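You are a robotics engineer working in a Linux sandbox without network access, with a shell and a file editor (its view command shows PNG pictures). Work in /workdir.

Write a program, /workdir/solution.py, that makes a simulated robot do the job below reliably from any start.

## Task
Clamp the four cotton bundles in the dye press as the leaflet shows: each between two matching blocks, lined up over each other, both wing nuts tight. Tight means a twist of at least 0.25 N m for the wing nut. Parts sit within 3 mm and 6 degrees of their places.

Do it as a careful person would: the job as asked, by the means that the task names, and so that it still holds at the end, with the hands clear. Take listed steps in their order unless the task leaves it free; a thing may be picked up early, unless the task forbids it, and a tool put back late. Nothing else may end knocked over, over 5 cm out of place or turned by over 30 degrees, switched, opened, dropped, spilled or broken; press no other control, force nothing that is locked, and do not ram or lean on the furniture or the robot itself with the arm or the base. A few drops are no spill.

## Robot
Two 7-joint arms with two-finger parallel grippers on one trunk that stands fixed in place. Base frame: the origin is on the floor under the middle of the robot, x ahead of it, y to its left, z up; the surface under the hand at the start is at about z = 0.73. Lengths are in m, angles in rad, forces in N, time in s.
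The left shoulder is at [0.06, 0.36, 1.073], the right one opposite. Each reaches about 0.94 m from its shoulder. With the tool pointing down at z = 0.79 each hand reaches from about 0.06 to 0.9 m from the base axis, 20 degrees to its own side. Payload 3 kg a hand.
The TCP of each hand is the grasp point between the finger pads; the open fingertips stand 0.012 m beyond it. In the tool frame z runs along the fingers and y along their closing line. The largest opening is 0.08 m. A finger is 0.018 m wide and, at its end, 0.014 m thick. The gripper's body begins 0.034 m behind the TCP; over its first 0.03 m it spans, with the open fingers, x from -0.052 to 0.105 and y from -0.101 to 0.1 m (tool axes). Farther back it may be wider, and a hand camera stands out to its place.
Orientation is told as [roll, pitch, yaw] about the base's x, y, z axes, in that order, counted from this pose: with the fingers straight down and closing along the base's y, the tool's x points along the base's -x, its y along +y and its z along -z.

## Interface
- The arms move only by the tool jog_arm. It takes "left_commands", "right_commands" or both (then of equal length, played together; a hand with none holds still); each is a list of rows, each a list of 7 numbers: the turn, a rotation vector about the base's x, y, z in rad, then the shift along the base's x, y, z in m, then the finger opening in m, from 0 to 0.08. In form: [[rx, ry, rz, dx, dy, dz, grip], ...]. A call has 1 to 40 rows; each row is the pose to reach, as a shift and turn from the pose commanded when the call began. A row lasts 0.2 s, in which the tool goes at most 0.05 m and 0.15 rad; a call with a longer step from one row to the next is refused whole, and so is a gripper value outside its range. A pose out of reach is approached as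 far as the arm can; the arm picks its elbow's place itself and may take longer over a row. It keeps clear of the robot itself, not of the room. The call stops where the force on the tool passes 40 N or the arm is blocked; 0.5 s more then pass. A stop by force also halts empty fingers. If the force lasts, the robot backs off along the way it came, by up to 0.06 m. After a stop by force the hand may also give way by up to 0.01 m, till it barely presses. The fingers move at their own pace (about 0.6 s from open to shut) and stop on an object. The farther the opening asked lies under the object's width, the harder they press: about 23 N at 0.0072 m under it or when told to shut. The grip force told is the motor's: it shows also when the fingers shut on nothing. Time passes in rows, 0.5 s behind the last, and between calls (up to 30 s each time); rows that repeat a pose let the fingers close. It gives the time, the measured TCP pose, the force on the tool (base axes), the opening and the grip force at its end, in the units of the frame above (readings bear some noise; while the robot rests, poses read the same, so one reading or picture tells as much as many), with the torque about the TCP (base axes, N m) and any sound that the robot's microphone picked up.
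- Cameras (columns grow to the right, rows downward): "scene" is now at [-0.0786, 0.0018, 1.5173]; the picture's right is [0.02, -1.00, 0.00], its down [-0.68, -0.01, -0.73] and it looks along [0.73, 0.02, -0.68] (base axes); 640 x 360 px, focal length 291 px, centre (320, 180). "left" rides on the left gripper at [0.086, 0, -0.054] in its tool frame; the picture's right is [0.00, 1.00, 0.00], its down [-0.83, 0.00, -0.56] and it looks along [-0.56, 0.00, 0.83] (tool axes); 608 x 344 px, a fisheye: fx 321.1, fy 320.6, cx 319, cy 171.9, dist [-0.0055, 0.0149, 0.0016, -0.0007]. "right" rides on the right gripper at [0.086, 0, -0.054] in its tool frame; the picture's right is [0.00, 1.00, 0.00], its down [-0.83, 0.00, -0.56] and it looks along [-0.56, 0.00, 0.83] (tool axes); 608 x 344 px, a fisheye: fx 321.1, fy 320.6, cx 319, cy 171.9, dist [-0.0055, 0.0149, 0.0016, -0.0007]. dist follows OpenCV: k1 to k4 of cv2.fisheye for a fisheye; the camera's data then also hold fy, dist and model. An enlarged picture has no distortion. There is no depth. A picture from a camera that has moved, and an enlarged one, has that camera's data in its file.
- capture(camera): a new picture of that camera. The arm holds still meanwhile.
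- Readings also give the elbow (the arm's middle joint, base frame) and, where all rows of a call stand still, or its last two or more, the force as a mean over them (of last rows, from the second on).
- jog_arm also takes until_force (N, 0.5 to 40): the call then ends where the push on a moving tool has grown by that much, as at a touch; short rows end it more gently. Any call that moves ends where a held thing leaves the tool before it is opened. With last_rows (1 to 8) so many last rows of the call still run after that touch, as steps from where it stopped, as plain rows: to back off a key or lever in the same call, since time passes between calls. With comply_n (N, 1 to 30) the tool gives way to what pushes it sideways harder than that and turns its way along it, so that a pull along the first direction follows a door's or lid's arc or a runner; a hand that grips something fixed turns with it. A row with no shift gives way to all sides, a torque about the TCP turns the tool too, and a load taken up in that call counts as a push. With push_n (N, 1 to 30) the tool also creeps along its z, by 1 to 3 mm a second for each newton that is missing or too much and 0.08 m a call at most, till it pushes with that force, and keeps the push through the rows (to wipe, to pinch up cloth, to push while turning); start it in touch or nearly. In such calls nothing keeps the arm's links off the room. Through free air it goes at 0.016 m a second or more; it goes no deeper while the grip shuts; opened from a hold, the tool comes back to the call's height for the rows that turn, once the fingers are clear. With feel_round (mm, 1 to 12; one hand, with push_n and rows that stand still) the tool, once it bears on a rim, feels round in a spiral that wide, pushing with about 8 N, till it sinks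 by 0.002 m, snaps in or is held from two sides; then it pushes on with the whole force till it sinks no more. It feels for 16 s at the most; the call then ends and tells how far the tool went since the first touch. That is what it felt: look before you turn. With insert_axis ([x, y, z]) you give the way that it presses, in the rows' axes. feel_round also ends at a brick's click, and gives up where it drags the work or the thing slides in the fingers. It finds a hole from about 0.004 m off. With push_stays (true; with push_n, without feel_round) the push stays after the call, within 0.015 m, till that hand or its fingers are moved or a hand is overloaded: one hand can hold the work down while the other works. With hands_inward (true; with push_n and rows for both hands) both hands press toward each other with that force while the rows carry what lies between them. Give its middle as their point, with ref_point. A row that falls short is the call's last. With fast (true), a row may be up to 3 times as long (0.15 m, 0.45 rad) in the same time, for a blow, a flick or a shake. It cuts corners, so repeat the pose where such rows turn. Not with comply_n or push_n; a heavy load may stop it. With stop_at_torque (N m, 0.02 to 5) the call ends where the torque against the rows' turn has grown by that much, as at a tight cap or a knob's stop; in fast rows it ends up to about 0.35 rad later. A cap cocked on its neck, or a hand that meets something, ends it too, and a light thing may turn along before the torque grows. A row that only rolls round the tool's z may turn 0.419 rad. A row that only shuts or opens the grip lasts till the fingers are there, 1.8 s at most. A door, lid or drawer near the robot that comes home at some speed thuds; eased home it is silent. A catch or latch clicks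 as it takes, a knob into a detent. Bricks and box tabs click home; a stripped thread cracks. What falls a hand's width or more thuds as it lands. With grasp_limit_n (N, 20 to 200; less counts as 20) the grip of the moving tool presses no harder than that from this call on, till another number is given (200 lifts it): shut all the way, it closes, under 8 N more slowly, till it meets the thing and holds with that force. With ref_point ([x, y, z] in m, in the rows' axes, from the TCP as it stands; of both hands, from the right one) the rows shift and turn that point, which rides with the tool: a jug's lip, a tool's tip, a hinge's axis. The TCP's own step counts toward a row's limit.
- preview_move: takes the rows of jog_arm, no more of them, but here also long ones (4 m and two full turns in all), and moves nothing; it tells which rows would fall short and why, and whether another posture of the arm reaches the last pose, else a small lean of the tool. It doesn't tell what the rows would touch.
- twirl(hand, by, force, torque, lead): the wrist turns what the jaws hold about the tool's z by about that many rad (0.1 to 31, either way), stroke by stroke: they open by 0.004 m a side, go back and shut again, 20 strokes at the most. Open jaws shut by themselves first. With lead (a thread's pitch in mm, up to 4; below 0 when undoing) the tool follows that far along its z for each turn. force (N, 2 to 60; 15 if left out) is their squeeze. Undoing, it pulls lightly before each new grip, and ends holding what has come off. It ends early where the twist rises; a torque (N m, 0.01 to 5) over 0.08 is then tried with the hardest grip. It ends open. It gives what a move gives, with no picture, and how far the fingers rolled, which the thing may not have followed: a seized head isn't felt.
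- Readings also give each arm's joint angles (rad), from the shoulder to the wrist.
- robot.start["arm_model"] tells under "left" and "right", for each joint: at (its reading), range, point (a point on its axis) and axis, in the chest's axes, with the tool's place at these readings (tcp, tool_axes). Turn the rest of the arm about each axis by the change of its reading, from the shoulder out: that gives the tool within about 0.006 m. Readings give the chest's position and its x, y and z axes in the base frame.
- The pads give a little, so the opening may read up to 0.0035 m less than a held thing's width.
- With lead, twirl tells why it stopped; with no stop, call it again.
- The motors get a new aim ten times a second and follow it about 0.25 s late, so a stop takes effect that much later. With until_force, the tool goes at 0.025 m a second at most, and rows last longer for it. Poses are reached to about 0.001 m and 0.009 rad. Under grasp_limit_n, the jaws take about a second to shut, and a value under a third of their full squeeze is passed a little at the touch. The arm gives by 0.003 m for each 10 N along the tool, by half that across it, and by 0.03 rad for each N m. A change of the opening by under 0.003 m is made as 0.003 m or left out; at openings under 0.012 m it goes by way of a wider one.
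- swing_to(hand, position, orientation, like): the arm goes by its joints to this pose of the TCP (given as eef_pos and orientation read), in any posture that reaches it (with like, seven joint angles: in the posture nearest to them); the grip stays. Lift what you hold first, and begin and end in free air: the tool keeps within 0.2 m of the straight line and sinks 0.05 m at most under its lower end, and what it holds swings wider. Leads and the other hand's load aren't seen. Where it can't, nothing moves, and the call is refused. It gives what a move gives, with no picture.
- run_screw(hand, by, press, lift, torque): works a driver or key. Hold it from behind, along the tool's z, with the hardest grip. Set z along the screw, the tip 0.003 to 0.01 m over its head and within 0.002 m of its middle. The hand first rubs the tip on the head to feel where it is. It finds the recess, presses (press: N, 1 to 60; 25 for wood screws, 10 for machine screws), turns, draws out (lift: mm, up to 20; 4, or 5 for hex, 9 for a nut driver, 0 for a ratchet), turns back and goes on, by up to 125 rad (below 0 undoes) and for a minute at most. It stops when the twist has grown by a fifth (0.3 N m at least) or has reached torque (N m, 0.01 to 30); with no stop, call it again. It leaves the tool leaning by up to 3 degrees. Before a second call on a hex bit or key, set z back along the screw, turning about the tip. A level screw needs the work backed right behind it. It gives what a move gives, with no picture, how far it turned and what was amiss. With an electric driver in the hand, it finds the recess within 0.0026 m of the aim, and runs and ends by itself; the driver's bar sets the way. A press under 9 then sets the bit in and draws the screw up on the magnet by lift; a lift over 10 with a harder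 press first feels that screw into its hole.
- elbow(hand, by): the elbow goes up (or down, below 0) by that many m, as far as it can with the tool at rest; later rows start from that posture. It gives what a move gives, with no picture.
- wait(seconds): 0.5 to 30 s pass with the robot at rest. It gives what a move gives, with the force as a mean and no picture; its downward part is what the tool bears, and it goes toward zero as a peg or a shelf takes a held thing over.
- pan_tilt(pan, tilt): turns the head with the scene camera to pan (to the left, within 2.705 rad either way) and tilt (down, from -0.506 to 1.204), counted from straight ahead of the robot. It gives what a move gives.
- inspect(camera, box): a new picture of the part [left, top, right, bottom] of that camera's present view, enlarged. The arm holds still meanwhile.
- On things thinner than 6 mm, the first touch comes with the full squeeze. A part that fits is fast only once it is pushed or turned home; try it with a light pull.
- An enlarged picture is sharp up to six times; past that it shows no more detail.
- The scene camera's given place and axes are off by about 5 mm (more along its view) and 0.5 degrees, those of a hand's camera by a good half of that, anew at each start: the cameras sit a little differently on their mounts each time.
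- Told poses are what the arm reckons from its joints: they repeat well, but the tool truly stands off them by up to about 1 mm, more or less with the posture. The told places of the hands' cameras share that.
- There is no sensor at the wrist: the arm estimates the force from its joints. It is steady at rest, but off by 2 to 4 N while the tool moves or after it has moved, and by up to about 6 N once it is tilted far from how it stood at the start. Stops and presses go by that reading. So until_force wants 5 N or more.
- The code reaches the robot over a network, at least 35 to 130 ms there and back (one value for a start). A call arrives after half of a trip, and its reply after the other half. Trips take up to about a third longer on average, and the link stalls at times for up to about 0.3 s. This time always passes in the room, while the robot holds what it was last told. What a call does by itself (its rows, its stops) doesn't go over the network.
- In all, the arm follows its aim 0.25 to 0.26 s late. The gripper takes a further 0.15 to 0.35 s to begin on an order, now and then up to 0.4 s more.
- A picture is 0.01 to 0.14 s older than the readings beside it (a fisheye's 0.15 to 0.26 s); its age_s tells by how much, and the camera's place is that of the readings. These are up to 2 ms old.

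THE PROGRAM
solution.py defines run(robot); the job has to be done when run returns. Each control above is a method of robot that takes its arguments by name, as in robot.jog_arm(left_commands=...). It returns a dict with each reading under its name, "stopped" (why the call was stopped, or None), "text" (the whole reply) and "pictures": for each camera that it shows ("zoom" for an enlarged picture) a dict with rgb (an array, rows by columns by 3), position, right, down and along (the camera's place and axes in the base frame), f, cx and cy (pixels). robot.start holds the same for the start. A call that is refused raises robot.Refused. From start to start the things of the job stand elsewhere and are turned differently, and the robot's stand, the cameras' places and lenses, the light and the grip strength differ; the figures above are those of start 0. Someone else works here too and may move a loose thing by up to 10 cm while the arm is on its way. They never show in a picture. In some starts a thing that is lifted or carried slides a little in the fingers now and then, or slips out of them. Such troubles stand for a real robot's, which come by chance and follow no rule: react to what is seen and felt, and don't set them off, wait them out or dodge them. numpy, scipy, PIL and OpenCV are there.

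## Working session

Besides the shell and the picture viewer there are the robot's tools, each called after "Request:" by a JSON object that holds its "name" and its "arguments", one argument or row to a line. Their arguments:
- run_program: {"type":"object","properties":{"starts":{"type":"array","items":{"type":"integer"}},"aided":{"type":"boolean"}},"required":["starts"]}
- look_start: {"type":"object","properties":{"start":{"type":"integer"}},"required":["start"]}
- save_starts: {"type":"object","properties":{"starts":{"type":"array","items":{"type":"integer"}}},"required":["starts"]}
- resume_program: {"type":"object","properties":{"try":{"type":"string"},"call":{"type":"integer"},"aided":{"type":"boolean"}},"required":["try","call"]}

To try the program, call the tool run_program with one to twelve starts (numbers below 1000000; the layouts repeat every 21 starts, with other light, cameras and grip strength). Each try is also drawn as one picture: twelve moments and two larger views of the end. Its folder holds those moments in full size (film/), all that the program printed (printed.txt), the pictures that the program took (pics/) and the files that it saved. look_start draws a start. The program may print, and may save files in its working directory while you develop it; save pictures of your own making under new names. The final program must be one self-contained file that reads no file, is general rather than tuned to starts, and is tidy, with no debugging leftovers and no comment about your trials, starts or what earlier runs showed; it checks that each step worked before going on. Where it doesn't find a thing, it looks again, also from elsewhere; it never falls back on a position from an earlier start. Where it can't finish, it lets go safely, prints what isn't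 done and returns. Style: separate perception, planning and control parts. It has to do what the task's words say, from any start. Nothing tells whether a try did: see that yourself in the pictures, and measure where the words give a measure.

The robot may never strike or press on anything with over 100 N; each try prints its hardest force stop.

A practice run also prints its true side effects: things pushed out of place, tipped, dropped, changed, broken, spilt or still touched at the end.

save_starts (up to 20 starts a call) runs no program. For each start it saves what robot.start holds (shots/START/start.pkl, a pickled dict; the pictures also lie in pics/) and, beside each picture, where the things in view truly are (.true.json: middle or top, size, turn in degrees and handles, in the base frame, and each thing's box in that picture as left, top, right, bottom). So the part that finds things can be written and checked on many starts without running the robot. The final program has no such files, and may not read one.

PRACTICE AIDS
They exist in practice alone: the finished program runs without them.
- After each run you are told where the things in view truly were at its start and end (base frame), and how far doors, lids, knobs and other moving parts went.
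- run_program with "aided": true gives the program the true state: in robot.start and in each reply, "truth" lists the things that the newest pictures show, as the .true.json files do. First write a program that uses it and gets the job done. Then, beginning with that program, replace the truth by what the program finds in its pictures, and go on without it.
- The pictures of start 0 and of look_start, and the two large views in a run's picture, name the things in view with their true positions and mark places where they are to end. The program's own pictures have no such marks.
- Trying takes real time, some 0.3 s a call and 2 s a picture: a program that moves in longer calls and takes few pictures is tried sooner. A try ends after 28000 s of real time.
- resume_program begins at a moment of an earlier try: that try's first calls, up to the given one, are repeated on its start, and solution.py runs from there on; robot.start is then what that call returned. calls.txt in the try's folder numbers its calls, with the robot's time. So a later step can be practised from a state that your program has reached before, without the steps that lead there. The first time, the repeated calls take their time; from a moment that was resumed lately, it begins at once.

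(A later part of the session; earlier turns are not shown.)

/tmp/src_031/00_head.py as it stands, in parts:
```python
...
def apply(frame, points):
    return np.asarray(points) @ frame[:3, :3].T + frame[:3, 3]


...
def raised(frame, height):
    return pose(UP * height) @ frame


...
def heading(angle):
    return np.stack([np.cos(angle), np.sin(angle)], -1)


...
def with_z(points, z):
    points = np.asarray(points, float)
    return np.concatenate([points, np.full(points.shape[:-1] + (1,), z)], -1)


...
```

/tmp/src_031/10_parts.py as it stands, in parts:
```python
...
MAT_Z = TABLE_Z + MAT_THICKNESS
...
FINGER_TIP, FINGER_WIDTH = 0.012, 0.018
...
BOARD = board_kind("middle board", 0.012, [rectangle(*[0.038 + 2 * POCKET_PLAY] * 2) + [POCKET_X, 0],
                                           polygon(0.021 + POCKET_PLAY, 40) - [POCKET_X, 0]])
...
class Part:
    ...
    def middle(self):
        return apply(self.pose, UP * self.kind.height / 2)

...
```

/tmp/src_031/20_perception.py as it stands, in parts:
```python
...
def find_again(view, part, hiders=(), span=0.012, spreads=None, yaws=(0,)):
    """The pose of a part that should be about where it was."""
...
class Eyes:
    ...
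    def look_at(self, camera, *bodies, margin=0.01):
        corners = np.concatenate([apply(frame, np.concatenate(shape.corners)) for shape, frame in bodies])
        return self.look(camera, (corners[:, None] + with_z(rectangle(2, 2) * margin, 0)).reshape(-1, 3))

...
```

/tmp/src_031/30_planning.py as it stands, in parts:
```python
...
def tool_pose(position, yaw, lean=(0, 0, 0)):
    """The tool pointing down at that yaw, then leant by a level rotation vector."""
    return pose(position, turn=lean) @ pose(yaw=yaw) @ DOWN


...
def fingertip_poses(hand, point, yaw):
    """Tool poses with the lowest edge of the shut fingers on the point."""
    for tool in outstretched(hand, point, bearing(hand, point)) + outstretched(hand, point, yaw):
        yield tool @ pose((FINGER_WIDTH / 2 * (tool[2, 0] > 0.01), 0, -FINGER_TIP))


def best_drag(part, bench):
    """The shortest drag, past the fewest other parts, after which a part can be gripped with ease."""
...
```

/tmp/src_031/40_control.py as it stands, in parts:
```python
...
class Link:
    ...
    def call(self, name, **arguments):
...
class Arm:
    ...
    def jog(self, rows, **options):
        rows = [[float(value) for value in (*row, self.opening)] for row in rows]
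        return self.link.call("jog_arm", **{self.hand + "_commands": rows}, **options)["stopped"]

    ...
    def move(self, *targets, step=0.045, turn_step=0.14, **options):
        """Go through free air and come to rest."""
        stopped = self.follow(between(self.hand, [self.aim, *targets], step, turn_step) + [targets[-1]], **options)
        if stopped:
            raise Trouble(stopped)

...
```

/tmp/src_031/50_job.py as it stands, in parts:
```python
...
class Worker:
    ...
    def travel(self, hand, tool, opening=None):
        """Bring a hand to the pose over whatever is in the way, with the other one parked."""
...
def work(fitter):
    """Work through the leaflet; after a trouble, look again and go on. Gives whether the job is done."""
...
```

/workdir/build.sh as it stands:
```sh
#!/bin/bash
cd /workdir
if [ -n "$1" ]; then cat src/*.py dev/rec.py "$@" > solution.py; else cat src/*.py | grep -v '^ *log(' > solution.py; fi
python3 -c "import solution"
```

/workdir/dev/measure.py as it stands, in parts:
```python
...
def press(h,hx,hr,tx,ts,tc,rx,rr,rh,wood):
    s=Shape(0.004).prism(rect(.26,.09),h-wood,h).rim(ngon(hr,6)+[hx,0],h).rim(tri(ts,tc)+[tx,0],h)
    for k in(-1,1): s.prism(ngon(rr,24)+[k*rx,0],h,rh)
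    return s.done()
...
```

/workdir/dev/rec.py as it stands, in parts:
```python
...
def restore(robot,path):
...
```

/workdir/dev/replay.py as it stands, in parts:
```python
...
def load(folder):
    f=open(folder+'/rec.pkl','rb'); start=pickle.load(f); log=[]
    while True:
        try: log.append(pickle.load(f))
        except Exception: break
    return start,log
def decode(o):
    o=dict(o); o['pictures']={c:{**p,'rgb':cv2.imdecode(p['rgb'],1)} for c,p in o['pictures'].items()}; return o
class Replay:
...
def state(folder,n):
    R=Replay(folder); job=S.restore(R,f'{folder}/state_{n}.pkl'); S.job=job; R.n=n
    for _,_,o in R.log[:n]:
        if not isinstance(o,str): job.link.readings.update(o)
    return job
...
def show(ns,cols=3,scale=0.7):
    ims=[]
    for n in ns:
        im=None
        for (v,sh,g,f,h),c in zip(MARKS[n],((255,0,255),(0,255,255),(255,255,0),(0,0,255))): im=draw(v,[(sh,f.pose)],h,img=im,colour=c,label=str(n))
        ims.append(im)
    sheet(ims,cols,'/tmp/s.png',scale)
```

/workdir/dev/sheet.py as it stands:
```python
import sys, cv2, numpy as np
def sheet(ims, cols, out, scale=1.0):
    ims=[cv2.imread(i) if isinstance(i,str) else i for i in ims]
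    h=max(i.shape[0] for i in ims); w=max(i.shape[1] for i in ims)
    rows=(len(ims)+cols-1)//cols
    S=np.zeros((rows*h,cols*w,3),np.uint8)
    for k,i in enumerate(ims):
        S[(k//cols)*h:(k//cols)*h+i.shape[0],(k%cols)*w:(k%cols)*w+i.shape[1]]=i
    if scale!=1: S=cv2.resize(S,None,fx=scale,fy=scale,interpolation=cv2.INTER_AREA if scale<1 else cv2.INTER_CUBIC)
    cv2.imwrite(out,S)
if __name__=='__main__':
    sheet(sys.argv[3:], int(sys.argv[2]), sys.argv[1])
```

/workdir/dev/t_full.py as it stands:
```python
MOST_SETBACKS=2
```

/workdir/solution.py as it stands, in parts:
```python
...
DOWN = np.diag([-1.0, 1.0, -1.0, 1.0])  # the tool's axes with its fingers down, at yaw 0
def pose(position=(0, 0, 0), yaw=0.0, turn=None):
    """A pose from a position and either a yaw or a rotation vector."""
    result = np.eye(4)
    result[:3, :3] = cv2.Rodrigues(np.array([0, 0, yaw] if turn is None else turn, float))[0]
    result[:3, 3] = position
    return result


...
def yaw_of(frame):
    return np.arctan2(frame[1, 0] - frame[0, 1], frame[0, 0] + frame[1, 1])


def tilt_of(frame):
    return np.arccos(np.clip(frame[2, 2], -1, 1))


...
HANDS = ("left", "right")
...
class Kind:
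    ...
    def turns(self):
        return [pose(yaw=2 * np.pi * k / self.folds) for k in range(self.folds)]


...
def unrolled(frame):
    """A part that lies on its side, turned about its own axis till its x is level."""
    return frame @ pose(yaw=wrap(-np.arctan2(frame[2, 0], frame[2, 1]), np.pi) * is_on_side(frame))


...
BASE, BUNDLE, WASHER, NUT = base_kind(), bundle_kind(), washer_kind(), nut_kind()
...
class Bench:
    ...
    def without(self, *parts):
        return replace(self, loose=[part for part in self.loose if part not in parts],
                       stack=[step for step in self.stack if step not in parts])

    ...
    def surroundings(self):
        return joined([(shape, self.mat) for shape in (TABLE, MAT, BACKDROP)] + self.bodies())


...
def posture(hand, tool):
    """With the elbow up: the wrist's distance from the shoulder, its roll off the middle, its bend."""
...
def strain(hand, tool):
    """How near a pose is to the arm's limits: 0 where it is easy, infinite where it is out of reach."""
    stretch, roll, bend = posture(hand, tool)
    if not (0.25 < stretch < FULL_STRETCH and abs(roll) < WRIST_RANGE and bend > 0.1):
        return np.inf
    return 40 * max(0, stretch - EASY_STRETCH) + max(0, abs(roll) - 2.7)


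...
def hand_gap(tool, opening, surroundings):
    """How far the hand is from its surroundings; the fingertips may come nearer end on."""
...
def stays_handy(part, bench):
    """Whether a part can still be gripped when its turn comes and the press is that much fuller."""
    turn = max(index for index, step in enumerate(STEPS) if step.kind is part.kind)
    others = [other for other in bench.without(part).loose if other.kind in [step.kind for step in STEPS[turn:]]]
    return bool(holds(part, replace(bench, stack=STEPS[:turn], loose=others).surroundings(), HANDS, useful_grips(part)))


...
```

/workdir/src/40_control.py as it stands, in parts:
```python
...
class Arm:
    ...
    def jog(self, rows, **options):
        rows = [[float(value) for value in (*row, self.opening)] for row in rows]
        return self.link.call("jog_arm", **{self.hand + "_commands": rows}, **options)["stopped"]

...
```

```bash
cd /workdir && grep -n "wing nut" runs/031_start8/log.txt | head; python3 - <<'E'
import sys; sys.path.insert(0,'dev')
from replay import *
from solution import *
for n in (39,444,470):
    job=state('runs/031_start8',n); b=job.bench
    p=[p for p in b.loose if p.kind is NUT and p.pose[1,3]<-0.1][0]
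    print(n,b.press[:3,3],p.pose[:3,3],stays_handy(p,b))
sur=b.without(p).surroundings()
for i,g in enumerate(p.kind.grips):
    for t in p.kind.turns():
        tool=unrolled(p.pose)@t@g.tool
        if tilt_of(tool@DOWN)<1.1: print(i,tool[:3,3],yaw_of(tool@DOWN),[ (posture(h,tool),strain(h,tool)) for h in HANDS],hand_gap(tool,g.width+0.01,sur))
E
```

```text
19:38 scene wing nut 0.92/171 [608.5 -166.6 746.8] [76.3 -58.5 -58.5]
20:39 scene wing nut 0.87/159 [610.5 -41.0 746.8] [84.2 -38.9 -39.2]
21:39 ACTION MOVE wing nut left g9 (0.610 -0.041 0.747 y-49 t90)->(0.612 -0.044 0.747 y-60 t90)
208:424 ACTION MOVE wing nut left g7 (0.611 -0.043 0.747 y-60 t89)->(0.604 -0.049 0.752 y149 t32)
215:444 ACTION MOUNT 16 wing nut left g1 (0.602 -0.050 0.739 y-18 t0)->(0.717 0.071 0.883 y-29 t0)
229:470 TROUBLE no way to get the wing nut to its place
234:480 TROUBLE no way to get the wing nut to its place
239:487 TROUBLE no way to get the wing nut to its place
39 [ 0.7173 -0.0366  0.739 ] [ 0.6085 -0.1666  0.7468] False
444 [ 0.7177 -0.0366  0.739 ] [ 0.6085 -0.1666  0.7468] False
470 [ 0.7171 -0.0366  0.7394] [ 0.6085 -0.1666  0.7468] False
7 [ 0.5891 -0.1716  0.7511] 0.2550179492193987 [((np.float64(0.6709672460672658), np.float64(1.8348055474745228), np.float64(1.0577308516483537)), 0), ((np.float64(0.48550479880064246), np.float64(-0.8734780605451893), np.float64(0.5858365798082097)), 0)] 0.0029928542911240585
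8 [ 0.5891 -0.1716  0.7511] -2.8865747043703944 [((np.float64(0.6709672460672658), np.float64(-1.3067871061152703), np.float64(1.0577308516483537)), 0), ((np.float64(0.48550479880064246), np.float64(2.2681145930446043), np.float64(0.5858365798082097)), 0)] -0.0034601093611217396
9 [ 0.6012 -0.1685  0.7512] -1.3157783775754979 [((np.float64(0.6772004917430893), np.float64(0.24941238643895813), np.float64(1.0817125276426205)), 0), ((np.float64(0.4975758360599605), np.float64(-2.4422908789332616), np.float64(0.6106863109009346)), 0)] -0.008825990737042988
10 [ 0.6012 -0.1685  0.7512] 1.8258142760142952 [((np.float64(0.6772004917430893), np.float64(-2.8921802671508345), np.float64(1.0817125276426205)), np.float64(0.19218026715083436)), ((np.float64(0.4975758360599605), np.float64(0.6993017746565315), np.float64(0.6106863109009346)), 0)] -0.008825990737042988
```

```bash
cd /workdir && cat runs/031_start2/log.txt | cut -c1-150; ls runs/031_start2 | tr '\n' ' '
```

```text
8 scene press base 0.98/538 [866.0 14.4 739.0] [-0.0 -0.0 -89.7]
27 calibration [99.6 85.0 98.2 93.3 84.8 98.1 99.0 99.6]
29 scene clamp bar 0.99/357 [923.5 -274.8 739.0] [-0.0 0.0 -89.9]
30 scene middle board 0.96/446 [922.9 325.7 739.0] [-0.0 0.0 -89.9]
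30 scene cotton bundle 0.96/130 [823.8 -314.8 739.0] [0.0 -0.0 5.9]
31 scene cotton bundle 0.92/130 [729.0 -314.7 739.0] [0.0 0.0 87.6]
31 scene cotton bundle 0.96/130 [823.9 -214.6 739.0] [-0.0 0.0 1.6]
31 scene cotton bundle 0.94/130 [729.0 -214.6 739.0] [0.0 0.0 83.5]
32 scene square block 1.00/90 [732.5 430.5 739.0] [0.0 0.0 75.1]
32 scene hexagon block 1.00/86 [822.7 430.7 739.0] [-0.0 0.0 -5.0]
32 scene square block 1.00/90 [822.8 352.7 739.0] [-0.0 0.0 44.9]
32 scene round block 1.00/62 [822.9 274.6 739.0] [-0.0 0.0 0.0]
32 scene hexagon block 1.00/86 [732.6 352.3 739.0] [0.0 0.0 25.8]
33 scene round block 1.00/62 [732.9 196.5 739.0] [-0.0 0.0 0.0]
33 scene triangle block 1.00/83 [732.7 274.2 739.0] [0.0 0.0 30.5]
33 scene triangle block 1.00/83 [822.9 196.4 739.0] [-0.0 0.0 -0.3]
34 scene washer 0.96/90 [664.9 -118.7 739.0] [-0.0 0.0 0.0]
34 scene washer 0.98/90 [676.8 166.4 739.0] [-0.0 0.0 0.0]
34 scene wing nut 0.91/161 [722.7 -89.6 739.0] [-0.0 -0.0 90.1]
34 scene wing nut 0.82/153 [699.1 14.0 746.8] [77.4 53.5 53.3]
34 ACTION MOVE wing nut right g1 (0.723 -0.090 0.739 y90 t0)->(0.724 -0.398 0.739 y90 t0)
37 seen 0.98/156 [1.1 -0.6 0.0] [0.0 -0.0 -0.6]
40 width -1.7
42 seen 0.91/122 [0.5 1.0 0.0] [0.0 -0.0 -0.1]
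42 seen 0.94/122 [0.5 -0.9 0.7] [-0.0 -0.5 0.4]
46 held 0.98/122 [0.2 -0.4 0.3] [-0.1 0.4 -0.3]
52 seen 0.96/156 [-0.3 0.2 0.0] [0.0 -0.0 -0.6]
52 ACTION MOVE wing nut right g9 (0.699 0.014 0.747 y68 t89)->(0.732 -0.465 0.738 y59 t90)
55 seen 0.99/123 [0.2 -0.2 0.0] [1.1 0.8 0.3]
58 width -2.6
60 seen 0.97/64 [1.9 -0.2 0.0] [0.1 -0.6 1.7]
60 seen 1.00/65 [-0.6 -1.4 1.5] [-0.8 1.2 -0.7]
64 held 1.00/71 [0.2 0.1 -0.2] [-0.1 -1.5 -0.5]
70 seen 0.53/120 [2.1 1.3 0.0] [-8.6 8.4 -1.5]
70 seen 0.57/120 [2.4 1.9 -0.7] [-8.7 8.3 -1.9]
70 TROUBLE the wing nut isn't where it was expected
75 whole press 0.98/533 [-0.1 0.1 0.0] [0.0 0.0 0.0]
76 press 0.97/534 [-0.1 -0.2 -0.2] [0.0 0.0 0.0]
80 scene wing nut 0.92/166 [732.1 -463.0 737.8] [71.0 57.2 30.7]
80 ACTION MOVE washer right g0 (0.665 -0.119 0.739 y-30 t0)->(0.714 -0.528 0.730 y-30 t0)
83 seen 0.99/88 [1.3 -1.4 0.0] [0.0 0.0 -0.0]
86 width -0.8
88 seen 1.00/62 [0.6 -0.4 0.0] [-0.0 -0.0 0.0]
88 seen 1.00/62 [-0.7 0.4 0.6] [0.2 0.3 -0.0]
92 held 0.94/62 [0.1 -0.1 -0.2] [-0.1 0.0 0.0]
98 seen 0.95/88 [-0.1 0.2 -0.0] [-0.0 -0.0 0.0]
98 ACTION MOVE cotton bundle right g0 (0.729 -0.215 0.739 y-96 t0)->(0.725 -0.220 0.739 y-90 t0)
101 seen 1.00/130 [0.3 -1.7 -0.0] [0.0 -0.0 0.7]
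104 width -0.6
106 seen 1.00/106 [0.2 -0.8 0.0] [0.0 -0.0 -0.0]
106 seen 1.00/106 [0.1 0.5 0.4] [0.6 -0.1 -0.0]
110 held 1.00/106 [-0.0 0.2 0.0] [-0.2 0.0 -0.1]
116 seen 1.00/130 [0.5 0.8 -0.0] [0.0 -0.0 0.3]
116 ACTION WALK (0.710 -0.030 0.739 y-90 t0) -1:0.015,-0.94,0.000 1:0.000,-1.57,0.020
122 width -0.5
123 lifted [-1.9 -0.5 -11.9] [0.2 -0.3 -4.8]
124 swung [-1.1 0.8 -9.9] [-0.0 0.3 0.2]
130 whole press 0.88/537 [1.4 5.0 0.2] [0.0 0.0 1.4]
131 press 0.96/537 [-0.0 -0.1 -0.1] [0.0 0.0 -0.0]
137 width -0.5
138 lifted [-0.5 1.4 -11.8] [0.1 0.9 -4.6]
139 swung [0.1 1.3 -10.7] [0.4 0.5 -1.0]
145 whole press 0.96/534 [6.1 -4.5 0.1] [0.0 0.0 -2.8]
146 press 0.96/534 [0.1 -0.1 -0.5] [0.0 0.0 0.0]
149 ACTION MOVE cotton bundle right g0 (0.725 -0.219 0.739 y90 t0)->(0.733 -0.228 0.739 y90 t0)
152 seen 1.00/130 [-0.0 1.0 0.0] [-0.0 0.0 -0.1]
155 width -0.6
157 seen 1.00/106 [0.7 0.8 0.0] [0.0 0.0 -0.2]
157 seen 1.00/106 [-0.1 -0.6 0.6] [-0.5 0.1 0.1]
161 held 1.00/105 [-0.0 -0.4 -0.0] [0.4 -0.0 0.1]
167 seen 0.99/130 [-0.2 -0.8 -0.0] [-0.0 0.0 0.1]
167 ACTION MOUNT 0 triangle block left g3 (0.733 0.274 0.739 y-89 t0)->(0.717 0.010 0.760 y-92 t0)
172 seen 0.92/83 [-0.5 0.6 0.0] [0.0 -0.0 -0.8]
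175 width -0.8
177 seen 0.97/58 [-0.4 1.0 0.0] [0.0 -0.0 -0.5]
177 seen 0.98/59 [-0.0 -0.1 0.0] [1.3 -1.1 -0.1]
181 held 0.98/57 [-0.1 -0.4 0.5] [-1.1 1.4 0.8]
181 press 0.99/187 [0.9 0.3 1.2] [-0.0 0.0 0.0]
184 held 1.00/58 [0.1 -0.5 0.4] [-1.0 0.8 0.2]
184 press 1.00/68 [0.0 0.1 0.2] [0.0 0.0 -0.0]
186 lowered False -0.2 [-0.8 1.7 0.9]
190 top 0.96/54 [0.1 -0.4 0.1] [0.3 -0.3 0.4]
190 ACTION MOUNT 1 hexagon block left g1 (0.733 0.352 0.739 y-94 t0)->(0.714 -0.073 0.761 y-92 t0)
194 seen 0.93/86 [-0.2 -1.2 0.0] [-0.0 0.0 -0.6]
197 width -0.8
199 seen 0.84/64 [0.2 -0.9 0.0] [-0.0 0.0 0.3]
199 seen 1.00/63 [0.2 1.8 1.4] [1.6 0.2 -0.4]
203 held 0.94/63 [0.2 -0.4 -0.1] [-0.2 -0.8 0.5]
203 press 1.00/153 [0.1 -0.5 0.2] [0.0 0.0 0.0]
206 held 1.00/63 [0.0 0.1 0.1] [0.1 -0.2 0.3]
206 press 1.00/68 [-0.0 -0.1 -0.2] [0.0 0.0 0.0]
208 lowered False -0.2 [-0.7 1.4 2.8]
212 top 0.98/56 [-0.0 0.8 0.0] [-0.1 0.2 -0.3]
212 ACTION MOUNT 2 cotton bundle right g0 (0.733 -0.229 0.739 y90 t0)->(0.718 0.010 0.775 y87 t0)
217 seen 0.99/130 [0.2 0.4 -0.0] [-0.0 0.0 0.1]
220 width -0.6
222 seen 1.00/106 [0.1 0.4 0.0] [-0.0 0.0 -0.1]
222 seen 1.00/106 [-0.0 -0.4 0.3] [-0.4 0.0 0.0]
226 held 0.94/106 [-0.1 -0.7 0.2] [0.3 0.0 -0.2]
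226 press 1.00/101 [0.1 -0.2 -0.9] [0.0 0.0 -0.1]
228 lowered False 0.2 [0.9 0.1 2.7]
232 top 1.00/130 [0.3 0.5 0.0] [0.2 0.0 0.1]
232 ACTION MOUNT 3 cotton bundle right g0 (0.729 -0.315 0.739 y-92 t0)->(0.714 -0.074 0.774 y-92 t0)
236 seen 1.00/130 [0.7 -0.5 -0.0] [0.0 -0.0 0.5]
239 width -0.6
241 seen 1.00/106 [0.1 -1.2 -0.0] [0.0 -0.0 -0.1]
241 seen 1.00/106 [0.0 0.1 0.0] [0.6 -0.2 0.1]
245 held 0.97/106 [0.0 0.3 0.2] [-0.2 0.2 0.1]
245 press 1.00/97 [0.2 -0.0 0.3] [0.0 -0.0 -0.0]
247 lowered False -0.1 [-0.1 0.2 1.5]
251 top 1.00/66 [0.1 -0.2 0.1] [-0.4 0.1 0.0]
251 top 1.00/130 [0.3 0.1 0.0] [0.8 -0.2 0.2]
251 ACTION MOUNT 4 triangle block left g1 (0.823 0.196 0.739 y-120 t0)->(0.718 0.010 0.793 y-92 t0)
256 seen 1.00/83 [0.2 0.2 0.0] [-0.0 -0.0 -0.2]
259 width -0.8
261 seen 0.96/57 [0.1 0.5 0.0] [0.0 -0.0 -0.0]
261 seen 1.00/57 [-0.0 0.1 -0.1] [0.7 -1.5 -0.2]
265 held 1.00/58 [0.1 -0.2 0.2] [-0.9 0.7 -0.0]
265 press 0.96/113 [-0.5 0.1 0.6] [-0.0 0.0 0.0]
267 lowered False -0.1 [0.1 -0.2 -0.4]
271 top 1.00/83 [-0.1 -1.1 0.0] [-0.4 0.1 0.2]
271 ACTION MOUNT 5 hexagon block left g0 (0.823 0.431 0.739 y-65 t0)->(0.714 -0.074 0.794 y-92 t0)
274 seen 1.00/86 [-0.3 -1.4 0.0] [-0.0 -0.0 0.3]
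277 width -0.8
279 seen 0.91/64 [0.4 -0.7 0.0] [-0.0 -0.0 -0.1]
279 seen 1.00/64 [-0.6 1.3 1.1] [1.2 0.8 -0.0]
283 held 0.98/64 [-0.0 -0.0 0.0] [0.2 0.1 -0.0]
283 press 0.98/103 [0.2 -0.0 0.1] [0.0 0.0 0.0]
285 lowered False -0.2 [-1.4 -2.0 0.5]
289 top 1.00/86 [0.3 0.3 0.0] [0.7 0.1 0.0]
289 ACTION MOVE square block left g0 (0.823 0.353 0.739 y44 t0)->(0.728 0.347 0.739 y29 t0)
292 seen 1.00/90 [-0.2 0.1 0.0] [0.0 0.0 0.1]
295 width -0.6
297 seen 0.98/64 [0.8 0.2 0.0] [0.0 -0.0 -0.1]
297 seen 1.00/65 [-0.8 -0.9 0.9] [-0.5 0.8 0.2]
301 held 1.00/64 [0.0 0.1 -0.1] [0.1 -0.1 -0.0]
307 seen 1.00/90 [0.2 -0.1 0.0] [-0.0 0.0 -0.4]
307 ACTION MOVE round block left g0 (0.823 0.275 0.739 y0 t0)->(0.729 0.271 0.739 y0 t0)
310 seen 0.98/62 [0.1 -0.6 -0.0] [-0.0 0.0 -0.0]
313 width -1.2
315 seen 1.00/38 [0.9 0.2 -0.0] [-0.0 0.0 -0.0]
315 seen 1.00/38 [-0.1 -0.0 0.0] [-0.2 0.8 0.0]
319 held 1.00/38 [-0.1 0.1 0.1] [0.2 -0.1 -0.0]
325 seen 1.00/62 [0.7 -0.0 -0.0] [-0.0 0.0 0.0]
325 ACTION DRAG middle board left (0.909 0.326 0.766 y-179 t22) [-95.0 -0.1 0.0]
329 seen 0.85/423 [-0.8 -0.9 0.0] [0.0 0.0 0.0]
331 pressing [-1.8 -0.6 5.8] [0.9 0.2 3.7]
332 dragged [1.0 1.5 -0.8] [-0.1 0.6 -0.4]
335 seen 0.16/328 [21.1 10.9 -0.0] [-0.0 -0.0 -0.6]
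335 seen 0.28/423 [21.3 9.7 -2.5] [2.1 -2.8 -2.3]
335 TROUBLE the middle board isn't where it was expected
340 whole press 0.87/828 [-1.0 0.7 -1.0] [-0.0 0.0 -0.0]
341 press 0.94/393 [-0.1 -0.3 -0.2] [0.0 0.0 -0.0]
341 top 1.00/83 [4.1 -2.0 -0.0] [0.4 0.7 -0.3]
341 top 0.98/86 [0.2 0.2 -0.0] [-0.1 0.8 -0.4]
345 scene middle board 0.99/446 [915.2 324.5 739.0] [-0.0 0.0 -92.3]
345 ACTION MOUNT 4 triangle block right g1 (0.721 0.009 0.793 y-93 t0)->(0.717 0.011 0.793 y-92 t0)
348 seen 0.90/83 [0.8 0.0 0.0] [0.0 -0.0 -0.5]
351 width -0.8
353 seen 1.00/57 [-0.1 0.9 0.0] [0.0 -0.0 -0.7]
353 seen 0.98/51 [-0.0 -0.5 0.4] [0.9 -0.9 0.4]
357 held 0.98/56 [0.0 -0.1 0.1] [-0.5 0.6 0.0]
357 press 0.99/112 [1.3 -0.0 0.3] [0.0 0.0 -0.0]
359 lowered False -0.5 [0.0 -0.9 1.6]
363 top 0.99/83 [-0.1 -0.1 0.1] [0.2 -0.3 0.6]
363 ACTION DRAG middle board left (0.901 0.324 0.766 y177 t22) [-95.0 -0.1 0.0]
368 seen 0.81/423 [-1.0 -0.6 0.0] [-0.0 0.0 0.0]
370 pressing [-0.7 0.2 6.4] [0.9 0.4 3.8]
371 dragged [0.2 -1.5 -0.3] [0.1 -0.5 0.3]
374 seen 0.22/328 [23.0 12.2 -0.0] [-0.0 -0.0 0.1]
374 seen 0.34/423 [23.5 10.3 -2.4] [2.2 -2.8 0.1]
374 TROUBLE the middle board isn't where it was expected
379 whole press 0.91/828 [-0.8 0.2 -0.1] [0.0 0.0 0.0]
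380 press 0.94/393 [-0.2 -0.2 -0.2] [0.0 0.0 -0.0]
380 top 0.99/86 [0.3 0.1 -0.0] [-0.1 0.8 -0.3]
380 top 1.00/83 [0.2 -0.3 -0.0] [0.3 0.7 1.3]
384 scene middle board 1.00/446 [910.5 324.0 739.0] [-0.0 0.0 -92.8]
384 ACTION DRAG middle board left (0.896 0.324 0.766 y177 t22) [-85.0 -0.1 0.0]
387 seen 0.83/423 [-0.9 -0.7 0.0] [-0.0 0.0 0.0]
389 pressing [-0.9 -0.4 6.9] [0.6 -0.2 4.0]
390 dragged [1.5 1.4 0.0] [-0.5 -0.3 0.2]
393 seen 0.33/328 [19.6 12.7 -0.0] [-0.0 -0.0 1.2]
393 seen 0.52/423 [20.0 14.7 -1.5] [-0.8 -1.5 1.2]
393 TROUBLE the middle board isn't where it was expected
calls.txt film film.png log.txt pics printed.txt rec.pkl solution.py state_116.pkl state_149.pkl state_167.pkl state_190.pkl state_212.pkl state_232.pkl state_251.pkl state_271.pkl state_289.pkl state_307.pkl state_325.pkl state_34.pkl state_345.pkl state_363.pkl state_384.pkl state_52.pkl state_80.pkl state_98.pkl 
```

```bash
cd /workdir && python3 - <<'E'
import sys; sys.path.insert(0,'dev')
from replay import *
st,log=load('runs/031_start2')
ims=[]
for n in (271,289,341,348,363,70):
    p=decode(log[n-1][2])['pictures']['zoom']; im=np.ascontiguousarray(p['rgb'][:,:,::-1]); cv2.putText(im,str(n)+' t=%.0f'%log[n-1][2]['time_s'],(4,20),0,0.7,(0,255,255),2); ims.append(im)
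sheet(ims,3,'/tmp/s.png',0.7)
for n in range(289,293):
    name,kw,o=log[n]; k=[k for k in kw if 'commands' in k]
    print(n+1,name,k and np.array(kw[k[0]])[:,2:].round(3).tolist(),o['left_eef_pos'])
E
```

```text
Traceback (most recent call last):
  File "<stdin>", line 6, in <module>
KeyError: 'time_s'
```

View /tmp/s.png

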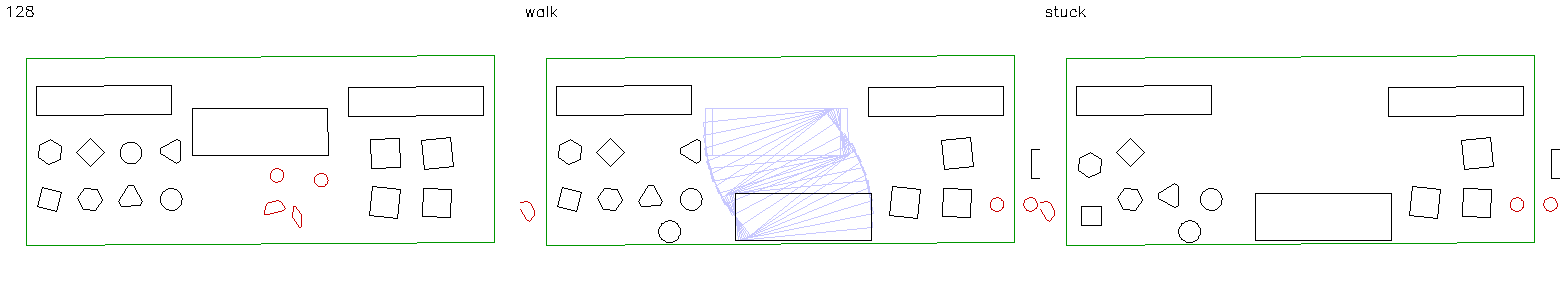

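```bash
cd /workdir && python3 - <<'E'
import sys; sys.path.insert(0,'dev')
from replay import *
st,log=load('runs/031_start2')
ims=[]
for n in (271,289,341,348,363,70):
    p=decode(log[n-1][2])['pictures']['zoom']; im=np.ascontiguousarray(p['rgb'][:,:,::-1]); cv2.putText(im,str(n),(4,20),0,0.7,(0,255,255),2); ims.append(im)
sheet(ims,3,'/tmp/s.png',0.7)
E
```

```text
(no output)
```

View /tmp/s.png

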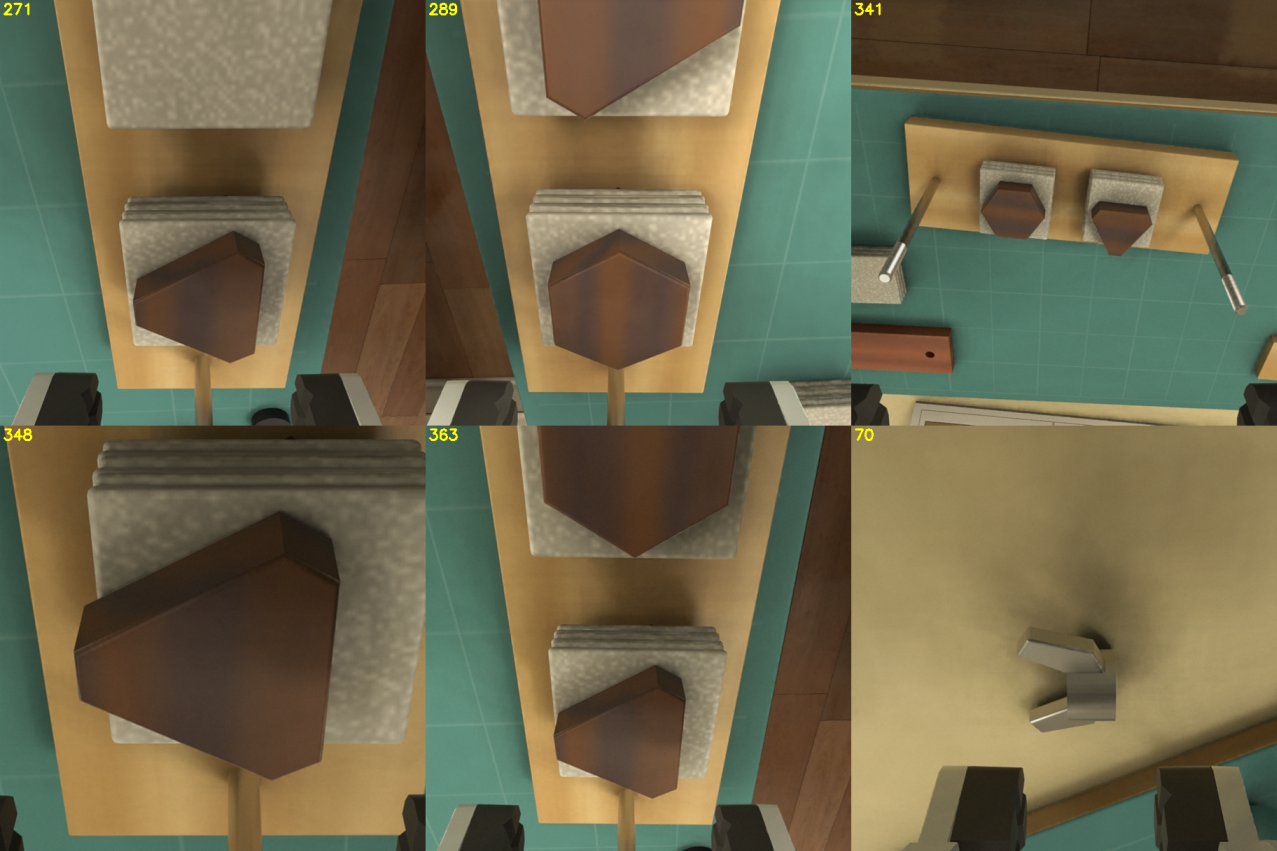

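```bash
cd /workdir && cat > dev/t_fric.py <<'E'
def main(robot):
    global job
    job=restore(robot,'/workdir/runs/031_start2/state_325.pkl'); b=job.bench
    def T(tag):
        job.link.call('capture',camera='scene')
        print(tag,[(t['name'][:3],np.round(np.array(t['centre'])*1000,1).tolist(),t['yaw']) for t in robot.truth if t['name']=='middle board' or (t['name'].startswith('tri') and t['centre'][2]>0.79)])
    T('0')
    part=[p for p in b.loose if p.kind is BOARD][0]
    d=best_drag(part,b)
    tool=pose((0.008,0,0))@d.tool
    tool=next(t for t in fingertip_poses('left',np.r_[part.middle[:2],part.top]+[-0.004,0,0],0) if strain('left',t)<0.4)
    arm=job.travel('left',raised(tool,0.05),0)
    arm.move(raised(tool,0.005)); print('free',arm.force)
    arm.move(raised(tool,-0.014),step=0.003); print('press',arm.force,(arm.tool-arm.aim)[:3,3].round(4))
    for i in range(5):
        arm.jog([np.r_[0,0,0,-0.002,0,0],np.r_[0,0,0,-0.004,0,0]]); print(arm.force,arm.tool[:3,3].round(4))
    T('1')
    arm.jog([np.r_[0,0,0,0,0,0.02*k] for k in (1,2,3,3)]); arm.aim=arm.tool
    for i in range(4):
        job.link.call('wait',seconds=30); T('w')
E
sed -i 's/^    arm.move(raised(tool,-0.014),step=0.003); /    arm.jog([np.r_[0,0,0,0,0,-0.019*k\/6] for k in range(1,7)]); /' dev/t_fric.py && ./build.sh dev/t_fric.py
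```

```text
(no output)
```

Request:
{"name": "resume_program", "arguments": {
  "try": "031_start2",
  "call": 325,
  "aided": true
}}

```text
start 2: the program ran to its end; ended at 647 s after 20 calls; force stops 0; side effects: none; picture: runs/032_start2/film.png
truly, at the start (base frame, m): press base middle [0.864, 0.025, 0.817], turned -90.0 degrees; middle board middle [0.923, 0.325, 0.745], turned -90.0 degrees; clamp bar middle [0.924, -0.275, 0.746], turned -90.0 degrees; triangle block middle [0.737, 0.273, 0.746], turned -90.0 degrees; triangle block middle [0.827, 0.194, 0.746], turned -120.0 degrees; cotton bundle middle [0.729, -0.216, 0.748], turned -96.0 degrees; hexagon block middle [0.823, 0.43, 0.746], turned -65.0 degrees; hexagon block middle [0.733, 0.351, 0.746], turned -95.0 degrees; cotton bundle middle [0.73, -0.316, 0.748], turned -92.0 degrees; round block middle [0.823, 0.274, 0.746], turned -40.0 degrees; round block middle [0.733, 0.195, 0.746], turned -70.0 degrees; cotton bundle middle [0.824, -0.215, 0.748], turned -88.0 degrees; square block middle [0.733, 0.429, 0.746], turned -15.0 degrees; square block middle [0.823, 0.352, 0.746], turned -45.0 degrees; cotton bundle middle [0.825, -0.315, 0.748], turned -84.0 degrees; thick washer middle [0.677, 0.165, 0.743], turned 100.0 degrees
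truly, at the end (base frame, m): press base middle [0.716, -0.032, 0.817], turned -93.0 degrees; middle board middle [0.922, 0.325, 0.745], turned -90.0 degrees; clamp bar middle [0.924, -0.275, 0.746], turned -90.0 degrees; triangle block middle [0.722, 0.009, 0.767], turned -92.0 degrees; triangle block middle [0.726, 0.008, 0.8], turned -93.0 degrees; cotton bundle middle [0.716, 0.01, 0.784], turned -93.0 degrees; hexagon block middle [0.715, -0.074, 0.8], turned -93.0 degrees; hexagon block middle [0.715, -0.074, 0.767], turned -93.0 degrees; cotton bundle middle [0.715, -0.073, 0.784], turned -93.0 degrees; round block middle [0.73, 0.271, 0.746], turned -40.0 degrees; round block middle [0.733, 0.195, 0.746], turned -70.0 degrees; cotton bundle middle [0.824, -0.215, 0.748], turned -88.0 degrees; square block middle [0.733, 0.429, 0.746], turned -15.0 degrees; square block middle [0.728, 0.346, 0.746], turned -60.0 degrees; cotton bundle middle [0.825, -0.315, 0.748], turned -84.0 degrees; thick washer middle [0.677, 0.165, 0.743], turned 100.0 degrees
0 [('mid', [923.0, 325.0, 745.0], -90.0), ('tri', [726.0, 8.0, 800.0], -93.0)]
free [-1.1  0.3  0.1]
press [-3.3  0.4 20.3] [ 0.0019 -0.0001 -0.0044]
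[ 6.5  1.7 19.2] [0.9198 0.3256 0.7667]
[ 7.3  1.3 17. ] [0.916  0.3259 0.7668]
[ 7.7  1.5 17.9] [0.912  0.326  0.7669]
[ 5.9  2.2 18.9] [0.9084 0.326  0.7667]
[ 8.4  0.4 18. ] [0.9038 0.3257 0.7668]
1 [('mid', [922.0, 325.0, 745.0], -90.0), ('tri', [726.0, 8.0, 800.0], -93.0)]
w [('mid', [922.0, 325.0, 745.0], -90.0), ('tri', [726.0, 8.0, 800.0], -93.0)]
w [('mid', [922.0, 325.0, 745.0], -90.0), ('tri', [726.0, 8.0, 800.0], -93.0)]
w [('mid', [922.0, 325.0, 745.0], -90.0), ('tri', [726.0, 8.0, 800.0], -93.0)]
w [('mid', [922.0, 325.0, 745.0], -90.0), ('tri', [726.0, 8.0, 800.0], -93.0)]
cpu 1
```

```bash
cd /workdir && python3 - <<'E'
import sys; sys.path.insert(0,'dev')
from replay import *
st,log=load('runs/031_start2')
for n in range(265,326):
    name,kw,o=log[n]; k=[k for k in kw if 'commands' in k]
    if k and len(kw[k[0]])>1: print(n+1,k[0][0],len(kw[k[0]]),'zmax %.3f'%np.array(kw[k[0]])[:,5].max(),np.array(kw[k[0]])[-1,2:].round(3),o['left_eef_pos'],o['left_orientation'][2],o['left_contact_force'],o['time_s'])
E
ls runs/031_start2/film runs/032_start2/film
```

```text
266 l 2 zmax -0.032 [ 0.003 -0.001  0.    -0.032  0.   ] [0.722, 0.009, 0.8158] 1.52 [0.4, 1.5, -0.1] 429.4
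267 l 10 zmax 0.000 [ 0.     0.     0.    -0.009  0.   ] [0.7216, 0.0088, 0.8069] 1.52 [0.1, -0.2, -0.4] 432.0
269 l 4 zmax 0.040 [0.   0.   0.   0.04 0.05] [0.7221, 0.0089, 0.8466] 1.52 [-0.5, 0.6, -0.5] 434.4
272 l 27 zmax 0.080 [-2.657  0.101  0.421 -0.055  0.052] [0.8224, 0.4302, 0.7921] -1.138 [-1.0, 1.0, -0.6] 442.0
275 l 2 zmax -0.023 [ 0.006 -0.    -0.001 -0.023  0.052] [0.8221, 0.4288, 0.7686] -1.129 [-0.4, 0.8, -0.8] 444.3
276 l 4 zmax -0.004 [ 0.    -0.    -0.    -0.017  0.052] [0.8225, 0.4283, 0.7519] -1.129 [-0.7, 1.5, 0.7] 445.6
280 l 4 zmax 0.040 [0.   0.   0.   0.04 0.  ] [0.8225, 0.4289, 0.7916] -1.129 [-0.6, 0.4, -0.3] 450.0
281 l 19 zmax 0.136 [-0.486 -0.109 -0.503  0.056  0.   ] [0.7133, -0.0747, 0.8473] -1.616 [0.2, 0.3, -1.0] 454.6
284 l 2 zmax -0.032 [ 0.     0.    -0.    -0.032  0.   ] [0.7143, -0.0745, 0.8154] -1.615 [-0.6, -1.7, -0.6] 456.8
285 l 10 zmax 0.000 [ 0.     0.     0.    -0.009  0.   ] [0.714, -0.0745, 0.8068] -1.615 [-1.4, -2.0, 0.5] 459.3
287 l 4 zmax 0.040 [0.    0.    0.    0.04  0.052] [0.7141, -0.0748, 0.8469] -1.615 [1.0, 0.4, -1.7] 461.8
290 l 25 zmax 0.080 [ 2.399  0.109  0.427 -0.055  0.048] [0.8222, 0.352, 0.7916] 0.782 [-1.1, 0.7, 1.4] 469.3
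293 l 2 zmax -0.023 [ 0.002 -0.     0.    -0.023  0.048] [0.8228, 0.3519, 0.7684] 0.782 [0.5, -0.1, -0.3] 471.4
294 l 4 zmax -0.004 [-0.    -0.    -0.    -0.017  0.048] [0.8228, 0.3519, 0.7517] 0.782 [0.8, 0.2, 0.4] 472.8
298 l 4 zmax 0.040 [-0.    0.    0.    0.04  0.  ] [0.823, 0.3522, 0.7919] 0.789 [0.3, -0.5, -1.1] 477.2
299 l 6 zmax 0.000 [-0.262 -0.095 -0.006 -0.     0.   ] [0.7277, 0.3467, 0.7919] 0.529 [-0.5, 0.4, -1.9] 478.9
302 l 2 zmax -0.019 [-0.001 -0.    -0.    -0.019  0.   ] [0.7271, 0.3465, 0.772] 0.527 [-0.5, 0.6, -0.7] 481.1
303 l 8 zmax -0.004 [ 0.    0.    0.   -0.02  0.  ] [0.7276, 0.3465, 0.7525] 0.529 [-0.5, -0.3, 0.1] 483.3
305 l 4 zmax 0.040 [0.    0.    0.    0.04  0.048] [0.7275, 0.3466, 0.7922] 0.52 [1.1, -1.3, -2.9] 485.7
308 l 7 zmax 0.000 [-0.524  0.095 -0.072 -0.001  0.052] [0.823, 0.2738, 0.7916] 0.0 [0.2, 0.0, -1.3] 489.9
311 l 2 zmax -0.023 [-0.     0.    -0.001 -0.023  0.052] [0.8223, 0.274, 0.7684] 0.0 [0.2, 0.2, -0.6] 492.1
312 l 4 zmax -0.004 [ 0.    -0.    -0.    -0.017  0.052] [0.8226, 0.2736, 0.7515] 0.0 [-0.1, -0.2, 0.0] 493.4
316 l 4 zmax 0.040 [0.   0.   0.   0.04 0.  ] [0.8229, 0.2735, 0.7915] 0.0 [-0.2, 0.7, -1.8] 497.8
317 l 6 zmax 0.000 [ 0.    -0.094 -0.003  0.     0.   ] [0.7286, 0.2712, 0.7915] 0.0 [1.1, 0.5, -1.2] 499.5
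320 l 2 zmax -0.020 [ 0.    0.   -0.   -0.02  0.  ] [0.729, 0.2711, 0.7715] 0.0 [0.5, 0.4, -1.4] 501.7
321 l 8 zmax -0.004 [ 0.    0.    0.   -0.02  0.  ] [0.7296, 0.2709, 0.7521] 0.0 [0.1, 0.2, 0.5] 503.8
323 l 4 zmax 0.040 [0.    0.    0.    0.04  0.052] [0.7293, 0.2703, 0.7921] 0.0 [0.1, -0.4, -2.4] 506.3
326 l 28 zmax 0.065 [-2.869  0.166  0.05   0.065  0.   ] [0.896, 0.3207, 0.8574] -2.902 [-0.8, 0.9, -1.1] 514.2
runs/031_start2/film:
00_0s.png
01_20s.png
02_42s.png
03_77s.png
04_114s.png
05_151s.png
06_216s.png
07_270s.png
08_337s.png
09_420s.png
10_522s.png
11_630s.png

runs/032_start2/film:
00_0s.png
01_25s.png
02_61s.png
03_107s.png
04_141s.png
05_193s.png
06_240s.png
07_300s.png
08_377s.png
09_508s.png
10_586s.png
11_647s.png
```

```bash
cd /workdir
cat > dev/t_push.py <<'E'
def main(robot):
    global job
    job=restore(robot,'/workdir/runs/031_start2/state_325.pkl'); b=job.bench
    f=open('/workdir/runs/031_start2/rec.pkl','rb'); pickle.load(f); L=[pickle.load(f) for _ in range(325)]
    def T():
        job.link.call('capture',camera='scene')
        return [t['centre'][0] for t in robot.truth if t['name'].startswith('tri') and t['centre'][2]>0.79]
    out=[T()]
    for n in range(289,325):
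        name,kw,_=L[n]
        if name=='inspect': continue
        job.link.call(name,**kw)
        if n+1 in (290,294,298,305,308,316,323): out.append((n+1,T()))
    print(out)
    for a in job.arms.values(): a.aim=a.tool
    part=[p for p in b.loose if p.kind is BOARD][0]
    tool=tool_pose((0.902,0.325+0.13+0.014+0.006,MAT_Z+0.002),-np.pi)@pose(turn=(0,0.55,0))@pose((0.009,0,-FINGER_TIP))
    print(strain('left',tool),hand_gap(tool,0,b.surroundings()))
    arm=job.travel('left',raised(tool,0.05),0)
    arm.move(tool,step=0.02); arm.move(pose((0,-0.006,0))@tool)
    def M():
        part.pose=find_again(job.eyes.look_at('left',part.body,margin=0.04),part,[],0.025,yaws=np.arange(-6,7)*0.03)
        job.link.call('capture',camera='scene')
        t=[t for t in robot.truth if t['name']=='middle board'][0]
        P=pose(t['centre'],np.radians(t['yaw']))
        print(t['centre'][:2],t['yaw'],(part.pose[:2,3]*1000).round(1),np.degrees(yaw_of(part.pose)).round(1),(apply(inv(part.pose),arm.tool[:3,3])[:2]*1000).round(1))
    M()
    for ang in (30,30,45,45,60,60):
        a=yaw_of(part.pose)-np.radians(ang); way=with_z(heading(a),0)*0.02
        arm.move(pose(way)@arm.aim,step=0.008)
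        part.pose=pose(way*0.6)@part.pose
        with suppress(Trouble): M()
    arm.move(raised(arm.aim,0.05))
E
./build.sh dev/t_push.py
```

```text
(no output)
```

Request:
{"name": "resume_program", "arguments": {
  "try": "031_start2",
  "call": 289,
  "aided": true
}}

```text
start 2: the program ran to its end; ended at 534 s after 68 calls; force stops 0; side effects: none; picture: runs/033_start2/film.png
truly, at the start (base frame, m): press base middle [0.864, 0.025, 0.817], turned -90.0 degrees; middle board middle [0.923, 0.325, 0.745], turned -90.0 degrees; clamp bar middle [0.924, -0.275, 0.746], turned -90.0 degrees; triangle block middle [0.737, 0.273, 0.746], turned -90.0 degrees; triangle block middle [0.827, 0.194, 0.746], turned -120.0 degrees; cotton bundle middle [0.729, -0.216, 0.748], turned -96.0 degrees; hexagon block middle [0.823, 0.43, 0.746], turned -65.0 degrees; hexagon block middle [0.733, 0.351, 0.746], turned -95.0 degrees; cotton bundle middle [0.73, -0.316, 0.748], turned -92.0 degrees; round block middle [0.823, 0.274, 0.746], turned -40.0 degrees; round block middle [0.733, 0.195, 0.746], turned -70.0 degrees; cotton bundle middle [0.824, -0.215, 0.748], turned -88.0 degrees; square block middle [0.733, 0.429, 0.746], turned -15.0 degrees; square block middle [0.823, 0.352, 0.746], turned -45.0 degrees; cotton bundle middle [0.825, -0.315, 0.748], turned -84.0 degrees; thick washer middle [0.677, 0.165, 0.743], turned 100.0 degrees
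truly, at the end (base frame, m): press base middle [0.717, -0.032, 0.817], turned -93.0 degrees; middle board middle [0.921, 0.265, 0.745], turned -80.0 degrees; clamp bar middle [0.924, -0.275, 0.746], turned -90.0 degrees; triangle block middle [0.722, 0.009, 0.767], turned -92.0 degrees; triangle block middle [0.726, 0.007, 0.8], turned -93.0 degrees; cotton bundle middle [0.716, 0.009, 0.784], turned -93.0 degrees; hexagon block middle [0.715, -0.074, 0.8], turned -93.0 degrees; hexagon block middle [0.715, -0.074, 0.767], turned -93.0 degrees; cotton bundle middle [0.715, -0.073, 0.784], turned -93.0 degrees; round block middle [0.73, 0.271, 0.746], turned -40.0 degrees; round block middle [0.733, 0.195, 0.746], turned -70.0 degrees; cotton bundle middle [0.824, -0.215, 0.748], turned -88.0 degrees; square block middle [0.733, 0.429, 0.746], turned -15.0 degrees; square block middle [0.728, 0.346, 0.746], turned -60.0 degrees; cotton bundle middle [0.825, -0.315, 0.748], turned -84.0 degrees; thick washer middle [0.677, 0.165, 0.743], turned 100.0 degrees
[[0.722], (290, [0.722]), (294, [0.722]), (298, [0.726]), (305, [0.726]), (308, [0.726]), (316, [0.726]), (323, [0.726])]
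0 0.00448196681980393
[0.923, 0.325] -90.0 [921.8 324. ] -90.0 [-145.3  -17.9]
[0.922, 0.309] -88.0 [920.5 308.4] -88.1 [-144.3  -22.7]
[0.922, 0.292] -86.0 [920.8 291.4] -86.1 [-145.3  -27.2]
[0.921, 0.278] -83.0 [919.9 278. ] -83.2 [-145.9  -32. ]
[0.921, 0.266] -80.0 [920.2 266. ] -80.4 [-146.  -38.]
[0.921, 0.265] -80.0 [919.7 265.3] -80.0 [-136.9  -53.8]
[0.921, 0.265] -80.0 [919.8 265.5] -80.0 [-126.4  -71.2]
cpu 2
```

```bash
cd /workdir
nproc; ./build.sh dev/t_full.py; for k in 0 1 2 3; do (OMP_NUM_THREADS=1 python3 dev/plan_sim.py "range(100+$k,180,4)" > /tmp/ps_$k.txt 2>&1 &) ; done; sleep 420; cat /tmp/ps_?.txt | wc -l; grep -h -o "DRAG-[a-z]*\|STUCK.*" /tmp/ps_?.txt | sort | uniq -c; grep -h "DRAG-w\|STUCK" /tmp/ps_?.txt | cut -c1-260
```

```text
2
20
      9 DRAG-cla
      8 DRAG-mid
```

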